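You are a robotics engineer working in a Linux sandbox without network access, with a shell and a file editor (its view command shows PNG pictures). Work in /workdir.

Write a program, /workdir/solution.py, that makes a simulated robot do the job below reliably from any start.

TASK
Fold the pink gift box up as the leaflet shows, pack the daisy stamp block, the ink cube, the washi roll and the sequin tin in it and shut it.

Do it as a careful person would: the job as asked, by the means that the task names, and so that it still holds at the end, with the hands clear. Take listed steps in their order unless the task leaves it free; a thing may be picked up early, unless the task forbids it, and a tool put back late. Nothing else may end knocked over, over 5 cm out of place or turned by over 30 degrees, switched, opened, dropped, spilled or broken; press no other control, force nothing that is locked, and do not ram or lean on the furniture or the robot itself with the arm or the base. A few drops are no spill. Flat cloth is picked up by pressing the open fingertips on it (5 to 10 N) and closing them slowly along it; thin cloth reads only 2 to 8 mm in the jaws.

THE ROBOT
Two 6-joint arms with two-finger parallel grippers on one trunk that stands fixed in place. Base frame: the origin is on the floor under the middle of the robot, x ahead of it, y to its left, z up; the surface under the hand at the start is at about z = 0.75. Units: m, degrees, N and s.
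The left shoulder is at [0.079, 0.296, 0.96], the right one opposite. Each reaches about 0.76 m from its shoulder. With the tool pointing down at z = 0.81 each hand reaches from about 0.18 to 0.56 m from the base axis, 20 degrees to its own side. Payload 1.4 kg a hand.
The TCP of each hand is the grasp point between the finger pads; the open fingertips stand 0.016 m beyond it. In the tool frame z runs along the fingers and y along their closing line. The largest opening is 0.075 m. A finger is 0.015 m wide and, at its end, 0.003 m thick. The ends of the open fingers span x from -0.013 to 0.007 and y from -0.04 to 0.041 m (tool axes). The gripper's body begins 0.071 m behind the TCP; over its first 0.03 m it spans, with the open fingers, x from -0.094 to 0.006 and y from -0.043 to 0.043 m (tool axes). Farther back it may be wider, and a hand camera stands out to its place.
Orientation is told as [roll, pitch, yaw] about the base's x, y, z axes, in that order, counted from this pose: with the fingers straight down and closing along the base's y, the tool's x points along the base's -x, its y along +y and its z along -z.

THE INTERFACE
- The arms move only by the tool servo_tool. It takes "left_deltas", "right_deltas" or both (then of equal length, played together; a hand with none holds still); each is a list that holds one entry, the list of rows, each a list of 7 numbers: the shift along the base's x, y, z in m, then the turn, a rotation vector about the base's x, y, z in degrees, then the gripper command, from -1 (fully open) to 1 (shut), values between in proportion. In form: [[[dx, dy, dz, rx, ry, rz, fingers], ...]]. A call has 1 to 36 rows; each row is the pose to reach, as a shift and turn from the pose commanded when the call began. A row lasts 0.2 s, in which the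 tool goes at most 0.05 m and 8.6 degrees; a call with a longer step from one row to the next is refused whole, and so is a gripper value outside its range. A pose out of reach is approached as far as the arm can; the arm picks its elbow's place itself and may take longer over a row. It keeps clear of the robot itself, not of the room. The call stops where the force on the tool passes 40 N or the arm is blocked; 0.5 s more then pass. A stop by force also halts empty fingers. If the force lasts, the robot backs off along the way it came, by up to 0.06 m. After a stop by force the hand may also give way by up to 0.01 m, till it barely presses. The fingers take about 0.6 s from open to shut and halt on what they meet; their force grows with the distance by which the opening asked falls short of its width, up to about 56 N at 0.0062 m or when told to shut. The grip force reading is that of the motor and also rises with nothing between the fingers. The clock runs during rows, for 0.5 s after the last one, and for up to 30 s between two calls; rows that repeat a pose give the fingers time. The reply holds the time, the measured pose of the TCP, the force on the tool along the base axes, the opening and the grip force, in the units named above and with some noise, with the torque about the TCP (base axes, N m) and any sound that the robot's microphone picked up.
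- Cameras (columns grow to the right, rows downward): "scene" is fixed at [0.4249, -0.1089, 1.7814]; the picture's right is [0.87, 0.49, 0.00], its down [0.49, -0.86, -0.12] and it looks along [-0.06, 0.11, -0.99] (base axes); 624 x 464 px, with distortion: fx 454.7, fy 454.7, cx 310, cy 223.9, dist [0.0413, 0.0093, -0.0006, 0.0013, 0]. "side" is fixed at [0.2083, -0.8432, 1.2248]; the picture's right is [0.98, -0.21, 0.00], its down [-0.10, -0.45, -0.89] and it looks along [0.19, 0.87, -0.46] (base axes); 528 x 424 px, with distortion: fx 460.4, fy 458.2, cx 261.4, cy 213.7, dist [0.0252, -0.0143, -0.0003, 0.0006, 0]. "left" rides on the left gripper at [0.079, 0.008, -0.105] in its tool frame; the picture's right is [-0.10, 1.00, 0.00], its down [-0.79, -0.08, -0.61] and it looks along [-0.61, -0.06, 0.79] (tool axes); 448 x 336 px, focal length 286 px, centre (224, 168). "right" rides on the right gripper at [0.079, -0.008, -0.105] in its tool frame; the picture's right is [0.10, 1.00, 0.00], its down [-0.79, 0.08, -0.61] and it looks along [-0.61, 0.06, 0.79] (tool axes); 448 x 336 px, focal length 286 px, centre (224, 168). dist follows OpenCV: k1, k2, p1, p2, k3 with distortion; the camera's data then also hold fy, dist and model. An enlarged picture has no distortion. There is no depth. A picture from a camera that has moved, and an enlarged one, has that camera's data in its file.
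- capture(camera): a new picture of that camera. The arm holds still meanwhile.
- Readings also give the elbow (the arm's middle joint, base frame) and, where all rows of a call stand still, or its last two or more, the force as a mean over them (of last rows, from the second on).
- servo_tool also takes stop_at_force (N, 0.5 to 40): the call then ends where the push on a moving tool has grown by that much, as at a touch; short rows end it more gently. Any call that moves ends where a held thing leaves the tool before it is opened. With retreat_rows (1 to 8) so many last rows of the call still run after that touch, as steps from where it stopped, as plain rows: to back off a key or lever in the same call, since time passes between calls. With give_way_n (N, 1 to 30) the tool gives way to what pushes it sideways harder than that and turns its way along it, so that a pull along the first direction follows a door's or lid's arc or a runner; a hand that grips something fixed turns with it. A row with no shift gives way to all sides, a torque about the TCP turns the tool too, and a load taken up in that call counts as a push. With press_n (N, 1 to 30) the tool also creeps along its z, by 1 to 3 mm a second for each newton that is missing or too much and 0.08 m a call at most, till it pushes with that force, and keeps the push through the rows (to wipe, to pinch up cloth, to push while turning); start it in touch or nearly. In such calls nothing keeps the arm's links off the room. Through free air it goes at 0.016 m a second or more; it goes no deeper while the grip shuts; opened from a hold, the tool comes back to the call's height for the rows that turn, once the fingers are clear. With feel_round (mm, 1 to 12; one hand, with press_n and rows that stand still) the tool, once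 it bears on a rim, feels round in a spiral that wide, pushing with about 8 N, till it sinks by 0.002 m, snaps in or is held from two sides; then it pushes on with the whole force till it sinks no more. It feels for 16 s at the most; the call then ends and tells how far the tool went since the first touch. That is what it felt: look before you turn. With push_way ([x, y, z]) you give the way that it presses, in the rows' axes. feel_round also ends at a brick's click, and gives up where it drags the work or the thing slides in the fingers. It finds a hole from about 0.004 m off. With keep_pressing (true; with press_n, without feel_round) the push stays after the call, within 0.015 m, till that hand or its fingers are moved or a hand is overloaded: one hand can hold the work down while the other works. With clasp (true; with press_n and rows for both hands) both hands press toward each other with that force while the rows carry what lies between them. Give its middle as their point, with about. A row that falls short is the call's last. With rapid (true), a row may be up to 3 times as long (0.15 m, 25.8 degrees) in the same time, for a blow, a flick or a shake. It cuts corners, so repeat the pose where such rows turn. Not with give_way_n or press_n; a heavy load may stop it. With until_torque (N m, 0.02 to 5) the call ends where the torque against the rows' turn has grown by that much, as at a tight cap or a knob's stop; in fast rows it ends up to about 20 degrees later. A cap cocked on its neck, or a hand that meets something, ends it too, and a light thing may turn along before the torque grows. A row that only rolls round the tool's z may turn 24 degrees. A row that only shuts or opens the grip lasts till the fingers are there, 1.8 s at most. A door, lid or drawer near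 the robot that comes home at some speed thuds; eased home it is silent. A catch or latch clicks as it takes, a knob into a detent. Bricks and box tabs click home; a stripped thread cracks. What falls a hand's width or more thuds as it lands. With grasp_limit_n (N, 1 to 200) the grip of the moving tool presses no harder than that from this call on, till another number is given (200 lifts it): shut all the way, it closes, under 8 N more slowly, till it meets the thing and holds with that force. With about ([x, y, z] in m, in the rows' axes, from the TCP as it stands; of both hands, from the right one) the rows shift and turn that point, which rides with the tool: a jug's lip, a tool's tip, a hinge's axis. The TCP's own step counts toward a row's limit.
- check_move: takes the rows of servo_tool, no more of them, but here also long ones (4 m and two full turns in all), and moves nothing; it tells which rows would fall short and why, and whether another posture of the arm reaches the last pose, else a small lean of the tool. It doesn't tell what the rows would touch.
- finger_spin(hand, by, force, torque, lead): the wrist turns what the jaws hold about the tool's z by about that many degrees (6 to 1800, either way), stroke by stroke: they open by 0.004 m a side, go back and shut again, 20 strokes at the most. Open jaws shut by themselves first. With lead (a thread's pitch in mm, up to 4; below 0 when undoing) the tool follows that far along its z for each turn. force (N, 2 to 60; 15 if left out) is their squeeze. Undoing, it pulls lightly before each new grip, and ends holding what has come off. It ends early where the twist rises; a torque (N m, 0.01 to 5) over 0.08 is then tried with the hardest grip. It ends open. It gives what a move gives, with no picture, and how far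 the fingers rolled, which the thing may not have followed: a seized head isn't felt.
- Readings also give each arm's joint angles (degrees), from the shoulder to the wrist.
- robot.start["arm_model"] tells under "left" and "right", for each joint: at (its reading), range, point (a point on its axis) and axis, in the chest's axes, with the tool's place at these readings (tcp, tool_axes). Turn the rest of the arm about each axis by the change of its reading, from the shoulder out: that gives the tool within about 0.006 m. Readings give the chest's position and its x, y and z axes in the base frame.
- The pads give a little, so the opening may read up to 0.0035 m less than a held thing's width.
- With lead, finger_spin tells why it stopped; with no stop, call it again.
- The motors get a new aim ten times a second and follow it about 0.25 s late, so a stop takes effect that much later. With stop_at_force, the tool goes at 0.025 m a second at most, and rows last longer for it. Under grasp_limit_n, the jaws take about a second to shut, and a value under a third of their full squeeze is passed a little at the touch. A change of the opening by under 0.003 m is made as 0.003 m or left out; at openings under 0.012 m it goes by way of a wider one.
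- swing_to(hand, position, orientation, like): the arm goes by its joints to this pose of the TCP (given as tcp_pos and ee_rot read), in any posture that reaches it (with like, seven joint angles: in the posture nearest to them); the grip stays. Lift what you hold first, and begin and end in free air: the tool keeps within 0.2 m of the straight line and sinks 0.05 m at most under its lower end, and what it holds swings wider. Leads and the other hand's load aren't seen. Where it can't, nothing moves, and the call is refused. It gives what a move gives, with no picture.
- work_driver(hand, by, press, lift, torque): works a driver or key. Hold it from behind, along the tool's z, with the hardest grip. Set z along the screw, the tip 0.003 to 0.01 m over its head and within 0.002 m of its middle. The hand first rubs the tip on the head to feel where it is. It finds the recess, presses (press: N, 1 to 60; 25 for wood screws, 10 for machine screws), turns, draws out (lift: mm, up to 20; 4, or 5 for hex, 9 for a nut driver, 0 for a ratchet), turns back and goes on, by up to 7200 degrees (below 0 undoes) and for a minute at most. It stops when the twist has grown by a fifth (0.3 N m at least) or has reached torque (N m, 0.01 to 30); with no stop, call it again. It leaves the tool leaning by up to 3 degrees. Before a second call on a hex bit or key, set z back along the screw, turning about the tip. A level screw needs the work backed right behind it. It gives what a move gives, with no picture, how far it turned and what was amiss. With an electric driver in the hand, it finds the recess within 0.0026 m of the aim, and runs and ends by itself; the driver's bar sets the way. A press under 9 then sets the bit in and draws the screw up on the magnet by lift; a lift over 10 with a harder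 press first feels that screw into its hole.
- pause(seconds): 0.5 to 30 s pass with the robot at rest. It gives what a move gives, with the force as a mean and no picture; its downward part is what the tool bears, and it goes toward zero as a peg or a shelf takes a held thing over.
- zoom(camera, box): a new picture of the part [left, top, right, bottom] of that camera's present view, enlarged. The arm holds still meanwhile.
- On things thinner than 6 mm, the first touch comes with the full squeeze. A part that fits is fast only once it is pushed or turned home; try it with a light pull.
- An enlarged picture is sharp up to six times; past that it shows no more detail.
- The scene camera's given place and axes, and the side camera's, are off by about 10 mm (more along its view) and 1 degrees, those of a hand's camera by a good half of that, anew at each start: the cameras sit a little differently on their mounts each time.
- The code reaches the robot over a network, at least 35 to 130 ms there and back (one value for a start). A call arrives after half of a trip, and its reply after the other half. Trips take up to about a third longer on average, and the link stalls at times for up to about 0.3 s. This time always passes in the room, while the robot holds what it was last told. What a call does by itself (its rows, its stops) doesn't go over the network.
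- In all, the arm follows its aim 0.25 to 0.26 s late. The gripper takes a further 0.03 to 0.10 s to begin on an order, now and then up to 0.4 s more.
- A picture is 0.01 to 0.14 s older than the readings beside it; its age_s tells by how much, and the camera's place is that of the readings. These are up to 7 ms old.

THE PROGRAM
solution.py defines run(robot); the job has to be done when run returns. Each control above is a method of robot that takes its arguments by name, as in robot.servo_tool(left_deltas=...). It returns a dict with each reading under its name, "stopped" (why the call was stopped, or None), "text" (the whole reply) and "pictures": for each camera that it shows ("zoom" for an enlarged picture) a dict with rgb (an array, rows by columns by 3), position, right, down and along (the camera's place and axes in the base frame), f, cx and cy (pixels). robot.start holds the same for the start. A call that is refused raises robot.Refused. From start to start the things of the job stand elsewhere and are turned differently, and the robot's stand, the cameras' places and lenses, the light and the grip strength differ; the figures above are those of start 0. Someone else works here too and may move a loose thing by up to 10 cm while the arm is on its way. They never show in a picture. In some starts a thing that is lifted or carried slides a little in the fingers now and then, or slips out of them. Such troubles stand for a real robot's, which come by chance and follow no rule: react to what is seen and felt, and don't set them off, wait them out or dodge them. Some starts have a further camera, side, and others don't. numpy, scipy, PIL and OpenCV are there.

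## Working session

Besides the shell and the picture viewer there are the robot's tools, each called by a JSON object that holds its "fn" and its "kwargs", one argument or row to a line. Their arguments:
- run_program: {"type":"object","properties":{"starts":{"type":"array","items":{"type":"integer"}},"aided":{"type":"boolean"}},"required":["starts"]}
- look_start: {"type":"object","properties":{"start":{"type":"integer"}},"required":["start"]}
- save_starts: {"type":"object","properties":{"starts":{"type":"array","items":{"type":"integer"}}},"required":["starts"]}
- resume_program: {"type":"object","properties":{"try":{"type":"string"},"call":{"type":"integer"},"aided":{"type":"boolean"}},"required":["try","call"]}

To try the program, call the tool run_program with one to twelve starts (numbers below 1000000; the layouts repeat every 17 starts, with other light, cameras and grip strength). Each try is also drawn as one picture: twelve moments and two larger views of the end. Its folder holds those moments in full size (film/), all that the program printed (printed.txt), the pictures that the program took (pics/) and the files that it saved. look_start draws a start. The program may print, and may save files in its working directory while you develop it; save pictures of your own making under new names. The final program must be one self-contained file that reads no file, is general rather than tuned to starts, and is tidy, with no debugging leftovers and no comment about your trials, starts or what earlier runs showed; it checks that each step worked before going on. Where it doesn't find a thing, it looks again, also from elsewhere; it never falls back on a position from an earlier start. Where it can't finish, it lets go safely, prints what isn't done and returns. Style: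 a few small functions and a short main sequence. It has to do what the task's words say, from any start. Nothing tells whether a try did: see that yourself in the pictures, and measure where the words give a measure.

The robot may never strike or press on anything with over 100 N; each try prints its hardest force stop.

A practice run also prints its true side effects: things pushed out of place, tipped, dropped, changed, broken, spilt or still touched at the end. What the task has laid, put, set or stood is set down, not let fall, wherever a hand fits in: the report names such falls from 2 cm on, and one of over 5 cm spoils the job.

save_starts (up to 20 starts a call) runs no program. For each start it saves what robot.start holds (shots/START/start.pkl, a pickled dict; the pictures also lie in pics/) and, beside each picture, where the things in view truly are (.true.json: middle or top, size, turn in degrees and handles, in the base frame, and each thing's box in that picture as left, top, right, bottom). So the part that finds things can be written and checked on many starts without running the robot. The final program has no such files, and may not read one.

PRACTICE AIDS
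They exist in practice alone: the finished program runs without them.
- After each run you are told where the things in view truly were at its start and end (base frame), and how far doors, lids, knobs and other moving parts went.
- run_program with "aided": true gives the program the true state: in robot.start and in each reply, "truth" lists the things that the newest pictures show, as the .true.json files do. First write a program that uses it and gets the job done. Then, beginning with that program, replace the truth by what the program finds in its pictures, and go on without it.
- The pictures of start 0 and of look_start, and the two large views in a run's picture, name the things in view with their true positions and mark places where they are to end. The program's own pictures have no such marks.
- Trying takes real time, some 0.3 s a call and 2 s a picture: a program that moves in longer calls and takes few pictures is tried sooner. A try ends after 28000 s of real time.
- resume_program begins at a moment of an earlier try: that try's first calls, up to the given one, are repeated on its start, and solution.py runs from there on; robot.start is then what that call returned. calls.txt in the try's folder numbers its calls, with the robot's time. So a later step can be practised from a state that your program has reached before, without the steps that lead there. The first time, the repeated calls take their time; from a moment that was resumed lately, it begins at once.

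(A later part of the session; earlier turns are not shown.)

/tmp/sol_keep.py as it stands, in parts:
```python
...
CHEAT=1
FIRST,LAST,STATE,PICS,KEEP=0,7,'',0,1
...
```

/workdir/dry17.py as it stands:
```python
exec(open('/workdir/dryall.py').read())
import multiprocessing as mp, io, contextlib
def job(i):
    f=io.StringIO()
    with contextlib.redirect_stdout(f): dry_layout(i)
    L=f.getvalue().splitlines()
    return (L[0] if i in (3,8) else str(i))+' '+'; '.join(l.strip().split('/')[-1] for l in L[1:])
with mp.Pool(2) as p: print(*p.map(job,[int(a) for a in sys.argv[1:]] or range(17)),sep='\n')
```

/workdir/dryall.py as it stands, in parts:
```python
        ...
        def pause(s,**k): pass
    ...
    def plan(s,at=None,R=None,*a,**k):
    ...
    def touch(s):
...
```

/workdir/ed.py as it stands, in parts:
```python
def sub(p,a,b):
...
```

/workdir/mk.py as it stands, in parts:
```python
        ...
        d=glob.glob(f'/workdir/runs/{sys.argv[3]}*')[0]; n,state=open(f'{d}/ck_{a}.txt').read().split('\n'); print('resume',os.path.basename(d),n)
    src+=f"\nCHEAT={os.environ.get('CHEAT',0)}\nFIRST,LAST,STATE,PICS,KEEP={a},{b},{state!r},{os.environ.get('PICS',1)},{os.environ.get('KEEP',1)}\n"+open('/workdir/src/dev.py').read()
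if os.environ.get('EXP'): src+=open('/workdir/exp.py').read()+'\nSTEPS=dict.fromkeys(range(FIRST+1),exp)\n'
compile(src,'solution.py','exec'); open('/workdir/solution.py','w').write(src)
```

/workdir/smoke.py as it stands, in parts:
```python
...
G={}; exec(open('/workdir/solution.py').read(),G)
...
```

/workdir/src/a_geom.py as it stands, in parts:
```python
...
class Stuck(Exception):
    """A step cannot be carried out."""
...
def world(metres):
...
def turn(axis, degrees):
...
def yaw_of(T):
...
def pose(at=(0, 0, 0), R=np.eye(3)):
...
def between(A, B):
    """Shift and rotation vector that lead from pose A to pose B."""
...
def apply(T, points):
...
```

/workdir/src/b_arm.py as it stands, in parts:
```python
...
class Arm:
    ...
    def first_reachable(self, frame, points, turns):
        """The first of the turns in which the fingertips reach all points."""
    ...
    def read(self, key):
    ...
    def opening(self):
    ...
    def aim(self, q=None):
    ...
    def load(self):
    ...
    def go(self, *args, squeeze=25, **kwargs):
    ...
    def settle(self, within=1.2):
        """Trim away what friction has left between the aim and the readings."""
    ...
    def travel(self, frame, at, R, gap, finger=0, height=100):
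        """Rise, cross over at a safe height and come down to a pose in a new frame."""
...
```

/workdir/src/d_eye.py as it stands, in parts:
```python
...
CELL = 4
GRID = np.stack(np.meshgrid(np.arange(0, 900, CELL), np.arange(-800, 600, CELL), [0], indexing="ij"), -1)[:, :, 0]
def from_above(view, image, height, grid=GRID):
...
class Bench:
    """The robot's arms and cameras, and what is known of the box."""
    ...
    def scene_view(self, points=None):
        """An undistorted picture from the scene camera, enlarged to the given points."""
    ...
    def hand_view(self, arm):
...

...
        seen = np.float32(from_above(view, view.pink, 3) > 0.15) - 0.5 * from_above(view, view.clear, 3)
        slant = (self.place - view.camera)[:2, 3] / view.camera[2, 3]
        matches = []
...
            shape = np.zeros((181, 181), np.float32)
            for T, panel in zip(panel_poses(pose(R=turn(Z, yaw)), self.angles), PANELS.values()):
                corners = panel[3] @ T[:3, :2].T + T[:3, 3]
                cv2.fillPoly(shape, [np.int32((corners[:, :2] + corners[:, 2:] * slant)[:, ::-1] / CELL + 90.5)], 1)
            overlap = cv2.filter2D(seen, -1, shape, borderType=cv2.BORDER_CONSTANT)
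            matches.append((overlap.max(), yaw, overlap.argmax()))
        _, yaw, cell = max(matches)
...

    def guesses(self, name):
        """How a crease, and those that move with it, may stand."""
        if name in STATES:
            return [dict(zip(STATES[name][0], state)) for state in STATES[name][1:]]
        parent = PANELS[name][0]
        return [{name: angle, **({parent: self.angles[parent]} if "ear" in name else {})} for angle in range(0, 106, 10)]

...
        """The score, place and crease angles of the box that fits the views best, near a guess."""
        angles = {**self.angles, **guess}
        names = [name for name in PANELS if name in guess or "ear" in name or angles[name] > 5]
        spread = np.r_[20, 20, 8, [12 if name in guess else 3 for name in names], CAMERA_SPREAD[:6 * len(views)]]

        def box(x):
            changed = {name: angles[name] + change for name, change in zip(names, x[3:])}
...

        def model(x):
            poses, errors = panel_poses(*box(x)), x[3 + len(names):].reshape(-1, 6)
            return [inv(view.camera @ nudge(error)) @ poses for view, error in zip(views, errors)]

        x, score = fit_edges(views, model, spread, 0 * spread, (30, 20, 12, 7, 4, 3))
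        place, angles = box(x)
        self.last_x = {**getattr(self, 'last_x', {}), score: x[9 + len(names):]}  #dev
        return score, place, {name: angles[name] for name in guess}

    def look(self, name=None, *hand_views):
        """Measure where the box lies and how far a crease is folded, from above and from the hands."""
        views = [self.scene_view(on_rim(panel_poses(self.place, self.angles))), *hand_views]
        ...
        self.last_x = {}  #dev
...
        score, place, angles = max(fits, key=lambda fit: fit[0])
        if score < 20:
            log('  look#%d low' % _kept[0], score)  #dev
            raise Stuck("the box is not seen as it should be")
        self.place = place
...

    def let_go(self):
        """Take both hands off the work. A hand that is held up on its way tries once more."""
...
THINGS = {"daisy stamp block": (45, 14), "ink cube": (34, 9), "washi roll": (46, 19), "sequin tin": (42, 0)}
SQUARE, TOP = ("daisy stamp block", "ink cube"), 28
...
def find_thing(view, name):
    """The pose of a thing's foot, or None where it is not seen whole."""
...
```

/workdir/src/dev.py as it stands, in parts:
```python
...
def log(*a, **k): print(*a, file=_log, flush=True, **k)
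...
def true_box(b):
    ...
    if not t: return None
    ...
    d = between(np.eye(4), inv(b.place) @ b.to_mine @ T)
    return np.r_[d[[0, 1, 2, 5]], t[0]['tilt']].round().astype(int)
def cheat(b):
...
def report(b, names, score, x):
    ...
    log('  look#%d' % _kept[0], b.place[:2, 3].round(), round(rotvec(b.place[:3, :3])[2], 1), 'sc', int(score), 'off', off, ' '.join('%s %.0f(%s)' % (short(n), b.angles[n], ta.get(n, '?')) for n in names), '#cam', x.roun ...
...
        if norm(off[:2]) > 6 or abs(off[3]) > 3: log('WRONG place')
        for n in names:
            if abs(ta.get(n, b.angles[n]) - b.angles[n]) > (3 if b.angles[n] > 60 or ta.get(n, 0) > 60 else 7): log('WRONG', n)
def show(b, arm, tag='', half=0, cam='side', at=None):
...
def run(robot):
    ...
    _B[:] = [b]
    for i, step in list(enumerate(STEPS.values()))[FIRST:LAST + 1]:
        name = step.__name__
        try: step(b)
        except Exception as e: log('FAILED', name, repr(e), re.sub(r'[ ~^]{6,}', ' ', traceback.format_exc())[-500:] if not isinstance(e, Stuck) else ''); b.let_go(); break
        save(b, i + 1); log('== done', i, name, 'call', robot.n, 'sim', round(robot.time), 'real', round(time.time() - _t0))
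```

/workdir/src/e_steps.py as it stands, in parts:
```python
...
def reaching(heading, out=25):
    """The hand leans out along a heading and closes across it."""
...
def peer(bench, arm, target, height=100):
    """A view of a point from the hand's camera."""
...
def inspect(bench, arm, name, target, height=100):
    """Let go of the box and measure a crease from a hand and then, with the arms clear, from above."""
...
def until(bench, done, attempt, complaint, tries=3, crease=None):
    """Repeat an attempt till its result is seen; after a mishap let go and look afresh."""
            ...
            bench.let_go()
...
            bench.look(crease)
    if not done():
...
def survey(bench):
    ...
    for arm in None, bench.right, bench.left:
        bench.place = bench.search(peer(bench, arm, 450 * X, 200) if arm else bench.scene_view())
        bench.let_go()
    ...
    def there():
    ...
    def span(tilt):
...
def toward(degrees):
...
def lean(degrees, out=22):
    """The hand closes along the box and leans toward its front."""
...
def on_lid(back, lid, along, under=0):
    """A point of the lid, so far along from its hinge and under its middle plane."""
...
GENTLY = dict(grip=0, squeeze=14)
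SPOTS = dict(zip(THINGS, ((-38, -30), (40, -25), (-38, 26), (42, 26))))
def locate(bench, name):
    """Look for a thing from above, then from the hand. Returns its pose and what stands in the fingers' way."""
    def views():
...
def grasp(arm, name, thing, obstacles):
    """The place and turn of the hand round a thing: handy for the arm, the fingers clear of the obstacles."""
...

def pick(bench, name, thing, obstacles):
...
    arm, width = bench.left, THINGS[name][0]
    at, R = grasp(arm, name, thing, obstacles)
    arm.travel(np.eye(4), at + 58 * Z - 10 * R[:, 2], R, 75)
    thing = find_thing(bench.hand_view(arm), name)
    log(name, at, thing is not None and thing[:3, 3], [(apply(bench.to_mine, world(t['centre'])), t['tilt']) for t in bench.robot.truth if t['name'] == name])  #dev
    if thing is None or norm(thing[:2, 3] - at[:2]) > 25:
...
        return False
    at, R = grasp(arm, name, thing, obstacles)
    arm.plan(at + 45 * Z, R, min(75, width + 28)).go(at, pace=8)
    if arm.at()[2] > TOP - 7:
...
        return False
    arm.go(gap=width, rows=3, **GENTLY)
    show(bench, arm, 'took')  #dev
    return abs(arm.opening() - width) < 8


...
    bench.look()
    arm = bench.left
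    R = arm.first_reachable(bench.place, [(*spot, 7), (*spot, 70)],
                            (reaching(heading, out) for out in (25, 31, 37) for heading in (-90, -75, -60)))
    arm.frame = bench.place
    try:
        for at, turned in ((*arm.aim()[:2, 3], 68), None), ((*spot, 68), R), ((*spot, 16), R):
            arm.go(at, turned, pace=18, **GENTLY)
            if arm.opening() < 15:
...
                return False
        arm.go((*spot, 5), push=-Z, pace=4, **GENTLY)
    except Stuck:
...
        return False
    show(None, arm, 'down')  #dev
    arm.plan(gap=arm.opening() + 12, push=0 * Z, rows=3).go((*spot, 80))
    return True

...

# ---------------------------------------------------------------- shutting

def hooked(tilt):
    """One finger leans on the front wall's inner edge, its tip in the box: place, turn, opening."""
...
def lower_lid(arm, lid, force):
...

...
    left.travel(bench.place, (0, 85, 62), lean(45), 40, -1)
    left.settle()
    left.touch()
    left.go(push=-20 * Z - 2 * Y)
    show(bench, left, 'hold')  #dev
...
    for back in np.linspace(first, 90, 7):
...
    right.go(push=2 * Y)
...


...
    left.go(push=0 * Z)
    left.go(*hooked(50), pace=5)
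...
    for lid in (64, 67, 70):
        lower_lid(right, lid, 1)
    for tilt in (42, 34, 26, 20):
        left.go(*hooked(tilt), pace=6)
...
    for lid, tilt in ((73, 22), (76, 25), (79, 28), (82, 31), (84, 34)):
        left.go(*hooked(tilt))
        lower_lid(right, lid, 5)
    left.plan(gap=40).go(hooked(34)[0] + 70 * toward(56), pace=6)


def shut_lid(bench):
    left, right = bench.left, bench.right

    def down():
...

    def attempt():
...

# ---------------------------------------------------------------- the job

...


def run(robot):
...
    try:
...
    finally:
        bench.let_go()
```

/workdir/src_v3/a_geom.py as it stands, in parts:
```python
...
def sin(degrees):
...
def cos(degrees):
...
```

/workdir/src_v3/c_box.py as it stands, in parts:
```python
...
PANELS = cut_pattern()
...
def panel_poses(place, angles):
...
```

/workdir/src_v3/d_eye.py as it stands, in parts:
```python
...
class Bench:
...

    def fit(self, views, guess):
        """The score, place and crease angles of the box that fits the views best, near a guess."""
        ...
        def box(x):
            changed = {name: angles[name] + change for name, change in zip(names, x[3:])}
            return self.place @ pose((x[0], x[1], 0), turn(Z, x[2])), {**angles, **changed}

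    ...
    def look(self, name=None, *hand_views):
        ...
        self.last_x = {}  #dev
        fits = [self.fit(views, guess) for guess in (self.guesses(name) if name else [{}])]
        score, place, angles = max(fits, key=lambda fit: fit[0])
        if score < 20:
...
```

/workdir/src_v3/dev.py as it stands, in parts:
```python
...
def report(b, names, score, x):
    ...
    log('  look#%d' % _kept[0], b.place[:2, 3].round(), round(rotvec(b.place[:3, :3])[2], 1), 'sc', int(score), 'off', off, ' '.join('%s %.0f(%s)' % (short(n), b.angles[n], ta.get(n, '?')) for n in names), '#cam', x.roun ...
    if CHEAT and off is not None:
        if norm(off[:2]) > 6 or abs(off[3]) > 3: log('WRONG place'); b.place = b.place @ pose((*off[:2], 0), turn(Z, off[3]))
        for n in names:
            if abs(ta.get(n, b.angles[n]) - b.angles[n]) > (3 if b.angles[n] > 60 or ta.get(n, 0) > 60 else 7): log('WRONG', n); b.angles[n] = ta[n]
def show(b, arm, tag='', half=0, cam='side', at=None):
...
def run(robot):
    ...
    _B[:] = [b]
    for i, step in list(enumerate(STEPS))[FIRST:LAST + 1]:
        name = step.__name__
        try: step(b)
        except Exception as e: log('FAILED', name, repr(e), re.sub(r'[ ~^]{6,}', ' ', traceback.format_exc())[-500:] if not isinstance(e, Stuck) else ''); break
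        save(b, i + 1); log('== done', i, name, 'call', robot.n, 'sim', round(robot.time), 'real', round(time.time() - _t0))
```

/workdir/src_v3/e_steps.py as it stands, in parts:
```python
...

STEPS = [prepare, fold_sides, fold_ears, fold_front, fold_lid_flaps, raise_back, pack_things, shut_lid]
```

```bash
cd /workdir && python3 - <<'E'
exec(open('/workdir/ed.py').read())
span('e_steps.py','def pick(','# ---------------------------------------------------------------- shutting','''def pick(bench, name, thing, obstacles):
    """Take a thing in the left hand, after a second look from close by; tell whether it is held."""
    arm, width = bench.left, THINGS[name][0]
    at, R = grasp(arm, name, thing, obstacles)
    arm.travel(np.eye(4), at + 58 * Z - 10 * R[:, 2], R, 75)
    thing = find_thing(bench.hand_view(arm), name)
    log(name, at, thing is not None and thing[:3, 3], [(apply(bench.to_mine, world(t['centre'])), t['tilt']) for t in bench.robot.truth if t['name'] == name])  #dev
    if thing is None or norm(thing[:2, 3] - at[:2]) > 25:
        log('NOTE moved or unseen', name, thing is None)  #dev
        return False
    at, R = grasp(arm, name, thing, obstacles)
    arm.plan(at + 45 * Z, R, min(75, width + 28)).go(at, pace=8)
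    if arm.at()[2] > TOP - 7:
        log('NOTE landed', name, arm.at()[2])  #dev
        return False
    arm.go(gap=width, rows=3, **GENTLY)
    show(bench, arm, 'took')  #dev
    return abs(arm.opening() - width) < 8


def put(bench, spot):
    """Carry what is held low over the front wall; tell whether it was set down in the box."""
    bench.look()
    arm = bench.left
    R = arm.first_reachable(bench.place, [(*spot, 7), (*spot, 70)],
                            (reaching(heading, out) for out in (25, 31, 37) for heading in (-90, -75, -60)))
    arm.frame = bench.place
    try:
        for at, turned in ((*arm.aim()[:2, 3], 68), None), ((*spot, 68), R), ((*spot, 16), R):
            arm.go(at, turned, pace=18, **GENTLY)
            if arm.opening() < 15:
                log('NOTE slipped', at)  #dev
                return False
        arm.go((*spot, 5), push=-Z, pace=4, **GENTLY)
    except Stuck:
        arm.touch(**GENTLY)
        return False
    show(None, arm, 'down')  #dev
    arm.plan(gap=arm.opening() + 12, push=0 * Z, rows=3).go((*spot, 80))
    return True


def pack(bench, name, set_down):
    """Go on till a thing has been set down in the box and is seen there."""
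    for _ in range(8):
        thing, obstacles = locate(bench, name)
        if set_down and all(abs(inv(bench.place) @ thing)[:2, 3] < (82, 72)):
            return
        set_down = False
        with suppress(Stuck):
            set_down = pick(bench, name, thing, obstacles) and put(bench, SPOTS[name])
    raise Stuck(f"the {name} is not in the box")


def pack_things(bench):
    for set_down in False, True:
        for name in THINGS:
            pack(bench, name, set_down)


''')
span('e_steps.py','def shut_lid','STEPS = ','''def swing_lid_over(bench):
    """The left hand holds the front wall down while the right one pushes the lid up and over."""
    left, right, first, lid = bench.left, bench.right, bench.angles["back"], max(0, bench.angles["lid"])
    left.travel(bench.place, (0, 85, 62), lean(45), 40, -1)
    left.settle()
    left.touch()
    left.go(push=-20 * Z - 2 * Y)
    show(bench, left, 'hold')  #dev
    right.travel(bench.place, on_lid(first, lid, 190 - lid, -20 - lid / 2), lean(lid / 3 - 55), 0, 1, height=230)
    right.plan(on_lid(first, lid, 150 - lid, -8))
    for back in np.linspace(first, 90, 7):
        along = np.interp(back + lid, (34, 65, 90), (150, 135, 100))
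        right.plan(on_lid(back, lid, along, -2), push=toward(90 - back - lid))
    right.go(push=2 * Y)
    for angle in np.arange(60, lid, -6)[::-1]:
        lower_lid(right, angle, 7)


def tuck_flap(left, right):
    """Guide the flap in behind the front wall, with a finger as a shoehorn."""
    left.go(push=0 * Z)
    left.go(*hooked(50), pace=5)
    show(None, left, 'horn')  #dev
    for lid in (64, 67, 70):
        lower_lid(right, lid, 1)
    for tilt in (42, 34, 26, 20):
        left.go(*hooked(tilt), pace=6)
    show(None, left, 'levered')  #dev
    for lid, tilt in ((73, 22), (76, 25), (79, 28), (82, 31), (84, 34)):
        left.go(*hooked(tilt))
        lower_lid(right, lid, 5)
    left.plan(gap=40).go(hooked(34)[0] + 70 * toward(56), pace=6)


def shut_lid(bench):
    left, right = bench.left, bench.right

    def down():
        return bench.angles["back"] + bench.angles["lid"]

    def attempt():
        if down() < 160:
            swing_lid_over(bench)
            tuck_flap(left, right)
        else:
            right.travel(bench.place, on_lid(90, down() - 90, 100, -15), lean(-27), 0, 1)
        right.go(on_lid(90, 91, 100, -4), push=-4 * Z, pace=4)
        show(bench, right, 'pressed')  #dev
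        bench.robot.pause(seconds=15)
        inspect(bench, left, "lid", 90 * Y)

    inspect(bench, left, "back", 0 * Z)
    until(bench, lambda: down() > 176, attempt, "the lid does not stay shut", 3, "lid")


''')
sub('e_steps.py','''STEPS = [prepare, fold_sides, fold_ears, fold_front, fold_lid_flaps, raise_back, pack_things, shut_lid]
''','''# ---------------------------------------------------------------- the job

STEPS = {"finding the box": prepare, "folding the sides": fold_sides, "folding the ears": fold_ears,
         "locking the front wall": fold_front, "folding the lid's flaps": fold_lid_flaps,
         "raising the back wall": raise_back, "packing": pack_things, "shutting the lid": shut_lid}


def run(robot):
    bench, undone = Bench(robot), list(STEPS)
    try:
        while undone:
            STEPS[undone[0]](bench)
            undone.pop(0)
        print("The box is folded, packed and shut.")
    except (Stuck, robot.Refused) as trouble:
        print(f"Stopped: {trouble}. Not done: {', '.join(undone)}.")
    finally:
        bench.let_go()
''')
span('d_eye.py','    def search(','    def guesses','''    def search(self, view, turns=180):
        """Where the box lies roughly, by its shape from above."""
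        seen = np.float32(from_above(view, view.pink, 3) > 0.15) - 0.5 * from_above(view, view.clear, 3)
        slant = (self.place - view.camera)[:2, 3] / view.camera[2, 3]
        matches = []
        for yaw in yaw_of(self.place) + np.arange(-turns, turns, 4):
            shape = np.zeros((181, 181), np.float32)
            for T, panel in zip(panel_poses(pose(R=turn(Z, yaw)), self.angles), PANELS.values()):
                corners = panel[3] @ T[:3, :2].T + T[:3, 3]
                cv2.fillPoly(shape, [np.int32((corners[:, :2] + corners[:, 2:] * slant)[:, ::-1] / CELL + 90.5)], 1)
            overlap = cv2.filter2D(seen, -1, shape, borderType=cv2.BORDER_CONSTANT)
            matches.append((overlap.max(), yaw, overlap.argmax()))
        _, yaw, cell = max(matches)
        return pose(GRID.reshape(-1, 3)[cell], turn(Z, yaw))

''')
sub('d_eye.py','def fit(self, views, guess):','def fit(self, views, place, guess):')
sub('d_eye.py','return self.place @ pose((x[0], x[1], 0), turn(Z, x[2])), {**angles','return place @ pose((x[0], x[1], 0), turn(Z, x[2])), {**angles')
sub('d_eye.py','''        fits = [self.fit(views, guess) for guess in (self.guesses(name) if name else [{}])]
''','''        found = self.search(views[0], 32)
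        places = [self.place, found] if norm(between(self.place, found)) > 20 else [self.place]
        if len(places) > 1: log('  elsewhere?', between(self.place, found))  #dev
        fits = [self.fit(views, place, guess) for place in places for guess in (self.guesses(name) if name else [{}])]
''')
sub('e_steps.py','            bench.search(bench.scene_view())\n','            bench.place = bench.search(bench.scene_view())\n')
sub('e_steps.py','        bench.search(peer(','        bench.place = bench.search(peer(')
sub('dev.py','list(enumerate(STEPS))','list(enumerate(STEPS.values()))')
s=open('/workdir/src/dev.py').read()
s=s.replace("if not isinstance(e, Stuck) else ''); break","if not isinstance(e, Stuck) else ''); b.let_go(); break")
s=s.replace("""    if CHEAT and off is not None:
        if norm(off[:2]) > 6 or abs(off[3]) > 3: log('WRONG place'); b.place = b.place @ pose((*off[:2], 0), turn(Z, off[3]))""","""    if off is not None:
        if norm(off[:2]) > 6 or abs(off[3]) > 3: log('WRONG place')""").replace("log('WRONG', n); b.angles[n] = ta[n]","log('WRONG', n)")
s=s.replace("np.r_[d[[0, 1, 2, 5]], t[0]['tilt']]","np.r_[d[[0, 1, 2, 5]], t[0]['tilt']]")
open('/workdir/src/dev.py','w').write(s)
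s=open('/workdir/mk.py').read().replace("STEPS=[exp]*(FIRST+1)","STEPS=dict.fromkeys(range(FIRST+1),exp)"); open('/workdir/mk.py','w').write(s)
E
sed -n '/def fit(/,/def let_go/p' src/d_eye.py | grep -v "#dev"; cat dryall.py; python3 -c "
import json;print(json.load(open('/workdir/shots/4/pics/000_scene.true.json'))[:3] if isinstance(json.load(open('/workdir/shots/4/pics/000_scene.true.json')),list) else 0)" 2>&1 | cut -c1-600; ls shots/4 shots/4/pics | head
```

```text
    def fit(self, views, place, guess):
        """The score, place and crease angles of the box that fits the views best, near a guess."""
        angles = {**self.angles, **guess}
        names = [name for name in PANELS if name in guess or "ear" in name or angles[name] > 5]
        spread = np.r_[20, 20, 8, [12 if name in guess else 3 for name in names], CAMERA_SPREAD[:6 * len(views)]]

        def box(x):
            changed = {name: angles[name] + change for name, change in zip(names, x[3:])}
            return place @ pose((x[0], x[1], 0), turn(Z, x[2])), {**angles, **changed}

        def model(x):
            poses, errors = panel_poses(*box(x)), x[3 + len(names):].reshape(-1, 6)
            return [inv(view.camera @ nudge(error)) @ poses for view, error in zip(views, errors)]

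        x, score = fit_edges(views, model, spread, 0 * spread, (30, 20, 12, 7, 4, 3))
        place, angles = box(x)
        return score, place, {name: angles[name] for name in guess}

    def look(self, name=None, *hand_views):
        """Measure where the box lies and how far a crease is folded, from above and from the hands."""
        views = [self.scene_view(on_rim(panel_poses(self.place, self.angles))), *hand_views]
        found = self.search(views[0], 32)
        places = [self.place, found] if norm(between(self.place, found)) > 20 else [self.place]
        fits = [self.fit(views, place, guess) for place in places for guess in (self.guesses(name) if name else [{}])]
        score, place, angles = max(fits, key=lambda fit: fit[0])
        if score < 20:
            raise Stuck("the box is not seen as it should be")
        self.place = place
        self.angles.update(angles)

    def let_go(self):
exec(open('/workdir/off.py').read())
import sys, traceback
EDGES={8:150,3:350,**dict.fromkeys((0,1,2,6,7,9,15),200),**dict.fromkeys((4,10,12,13),250),**dict.fromkeys((5,11,14,16),300)}
def hand_points(gap):
    P=[]
    for s in (1,-1):
        for h,t in ((0,2.5),(26,7),(50,15),(75,22)):
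            P+=[(x,s*(gap/2+t),16-h) for x in (6.5,-5.5-0.87*h)]
        P+=[(x,s*43,16-h) for x in (6,-97) for h in (78,103)]+[(x,s*35,16-h) for x in (-10,-80) for h in (150,200)]
        P+=[(x,s*20,16-h) for x in (70,100) for h in (108,157)]
    return np.array(P)
def dry_layout(i,steps=None,edge=None,verbose=False):
    r=Fake(i); b=Bench(r); t=truth(i); bx=t['pink gift box']
    b.place=pose(world(bx['centre'])*[1,1,0],turn(Z,bx['yaw']-180)); b.edge=EDGES[i]; b.far=apply(b.place,RIM)[:,0].max()
    c=np.mean([world(t[n]['centre']) for n in THINGS],0); yaw=t['daisy stamp block']['yaw']-4
    b.board=apply(pose(c,turn(Z,yaw)),[(x,y,0) for x in range(-75,76,5) for y in range(-90,91,5)])[:,:2]
    class R:
        def pause(s,**k): pass
    b.robot=R(); notes={}
    def where():
        return '/'.join(f.name for f in traceback.extract_stack() if f.name in 'drag carry stroke lay_over sweep_ear hold roll_over click_tabs peer pick'.split() or f.name in [s.__name__ for s in STEPS])+':'+cur[0]
    cur=['']
    def note(kind,v):
        if v>0: k=(where(),kind); notes[k]=max(notes.get(k,0),round(v))
    def queue(s,q,grip=None):
        QUEUE(s,q,grip); H=hand_points(s.gap); C=apply(s.rows[-1][0],HAND); P=apply(s.true_tool(q),H)
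        note('platform',np.minimum(190-C[:,0],160-C[:,2]).max())
        note('leaflet',(P[:,0]-0.75*P[:,2]-(b.far+3)).max())
        if 'pack' not in where(): note('board',np.minimum(8-cdist(P[:,:2],b.board).min(1),12-P[:,2]).max())
        if 'pack' not in where(): note('things',np.minimum(36-cdist(P[:,:2],[world(t[n]['centre'])[:2] for n in THINGS]).min(1),33-P[:,2]).max())
        lead=s.friction()*s.way+s.load()*(1/STIFFNESS+FLEX); note('limit',np.maximum(q+lead-s.high,s.low-q-lead).max()-2)
    def plan(s,at=None,R=None,*a,**k):
        first=s.aim(); PLAN(s,at,R,*a,**k); note('ik',norm(between(s.aim(),pose(first[:3,3] if at is None else at, first[:3,:3] if R is None else R))*[1,1,1,2,2,2])-2); return s
    def play(s,*a,**k): s.rows=[]
    def touch(s):
        p=s.aim()[:3,3]; p[2]=3 if p[2]<30 else 51; s.go(p)
    Arm.queue,Arm.plan,Arm.play,Arm.touch=queue,plan,play,touch; Arm.joints=lambda s:s.q+FLEX*s.load(); Arm.opening=lambda s:s.gap
    def look(s,name=None,*v):
        if name=='front': s.angles.update(front=90,top=82,inner=97)
        elif name:
            a=s.angles[name]; seq=[24,43,62,80,87] if 'side' in name else [32,61,96] if 'wing' in name else {'flap':[28,57,70],'top':[17]}.get(name,[a])
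            s.angles[name]=min([x for x in seq if x>a]+[seq[-1]])
        else: places.append((*s.place[:2,3].round().astype(int).tolist(),round(rotvec(s.place[:3,:3])[2])))
    Bench.look=look; places=[]; b.left.clicked=True
    G=globals(); thing=lambda name: pose(world(t[name]['centre'])*[1,1,0],turn(Z,t[name]['yaw']))
    G['locate']=lambda b,name: thing(name); G['find_thing']=lambda v,name: thing(name); Bench.hand_view=lambda s,a:None
    for fn in ('fold_up','fold_ear','pack'):
        def wrap(b,name,*a,fn=fn): cur[0]=name; ORIG[fn](b,name,*a); cur[0]=''
        G[fn]=wrap
    b.left.park(); b.right.park()
    for st in STEPS[1:]:
        try: st(b)
        except Stuck as e: notes[(st.__name__,cur[0],str(e))]=1
    print(i,'edge',b.edge,places); [print('     ',*k,v) for k,v in notes.items()]
QUEUE,PLAN=Arm.queue,Arm.plan; ORIG={k:globals()[k] for k in ('fold_up','fold_ear','pack')}
0
shots/4:
pics
start.pkl

shots/4/pics:
000_left.json
000_left.png
000_left.true.json
000_right.json
000_right.png
```

```bash
cd /workdir && python3 - <<'E'
s=open('/workdir/dryall.py').read()
s=s.replace("for s in STEPS]","for s in STEPS.values()]").replace("for st in STEPS[1:]:","for st in list(STEPS.values())[1:]:")
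s=s.replace("        elif name:\n","        elif name=='lid': s.angles.update(lid=30 if s.angles['lid']<10 else 75 if s.angles['lid']<50 else 93,back=88 if s.angles['lid']>10 else 55)\n        elif name:\n")
s=s.replace("if name=='front': s.angles.update(front=90,top=82,inner=97)","if name=='front': s.angles.update(dict(front=90,top=82,inner=97) if s.angles['front']>10 else dict(front=50,top=60,inner=60))")
s=s.replace("G['locate']=lambda b,name: thing(name);","done=[]\n    def put_(b,spot): done.append(cur[0]); return ORIG['put'](b,spot)\n    G['put']=put_\n    G['locate']=lambda b,name: (b.let_go(),(b.place if name in done else thing(name),np.vstack([apply(thing(n),[(23*cos(a),23*sin(a),28) for a in range(0,360,20)]) for n in THINGS if n!=name])))[1];")
s=s.replace("for k in ('fold_up','fold_ear','pack')}","for k in ('fold_up','fold_ear','pack','put')}").replace("def touch(s):","def touch(s,**k):").replace("160-C[:,2]","260-C[:,2]").replace("190-C","184-C").replace("hold roll_over","hold raise_front raise_front_again swing_lid_over roll_over")
open('/workdir/dryall.py','w').write(s)
E
PICS=0 ./mk.py 0 7 && python3 - < smoke.py | tail -8 | cut -c1-200; python3 - 3 8 0 11 < dry17.py 2>&1 | tail -12 | cut -c1-1200
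```

```text
mount [-0.2  0.4  7.   0.9]
431.0 578.5 634.5 787.5 969.5 1201.5 cal left [-0.2 -1.   1.   2.3 -0.1  0.2 -0.2 -0.2 -0.1  0.2  0.3 -0.  -4.1  5.   2.4  0.3 -0.7  0.2 -0.2  0.2  0.1 -0.4 -0.  -0.2]
== done 0 prepare call 41 sim 0 real 8
  look#3 [ 370. -196.] -39.1 sc 569 off None fs -1(?) #cam 
  look#4 [ 372. -197.] -39.2 sc 228 off None front 1(?) top 1(?) inner 1(?) #cam 
  look#5 [ 374. -198.] -39.2 sc 160 off None lid 92(?) back 86(?) flap 86(?) #cam 
  look#6 [ 373. -197.] -39.1 sc 118 off None nbe 20(?) ns 1(?) #cam 

"""

The above exception was the direct cause of the following exception:

Traceback (most recent call last):
  File "<stdin>", line 8, in <module>
TypeError: dry_layout.<locals>.wrap() got an unexpected keyword argument 'roll'
```

```bash
cd /workdir && sed -i 's/def wrap(b,name,\*a,fn=fn): cur\[0\]=name; ORIG\[fn\](b,name,\*a)/def wrap(b,name,*a,fn=fn,**k): cur[0]=name; ORIG[fn](b,name,*a,**k)/' dryall.py && python3 - < dry17.py 2>&1 | tail -22 | cut -c1-700
```

```text
0 
1 
2 
3 edge 350 [(450, -265, -21), (455, -255, -11), (400, -220, -11), (400, -220, -11), (400, -220, -11), (425, -150, 0), (450, -150, 0), (410, -150, 0), (410, -150, 0), (410, -150, 0), (410, -150, 0), (410, -150, 0)] stroke:far side ik 10; stroke:near side ik 4; lay_over:near side ik 4; stroke:far wing ik 5; carry:near wing ik 1; stroke:near wing ik 6; lay_over:near wing ik 5
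4 raise_front: things 1
5 
6 stroke:far side ik 0
7 
8 edge 150 [(353, -228, -1), (388, -250, -11), (388, -250, -11), (377, -255, -11), (377, -255, -11), (345, -230, -11), (345, -230, -11), (363, -150, 0), (379, -150, 0), (379, -150, 0), (379, -150, 0), (379, -150, 0), (379, -150, 0)] sweep_ear:far front ear leaflet 3
9 
10 
11 
12 
13 
14 
15 stroke:far side ik 4
16 
```

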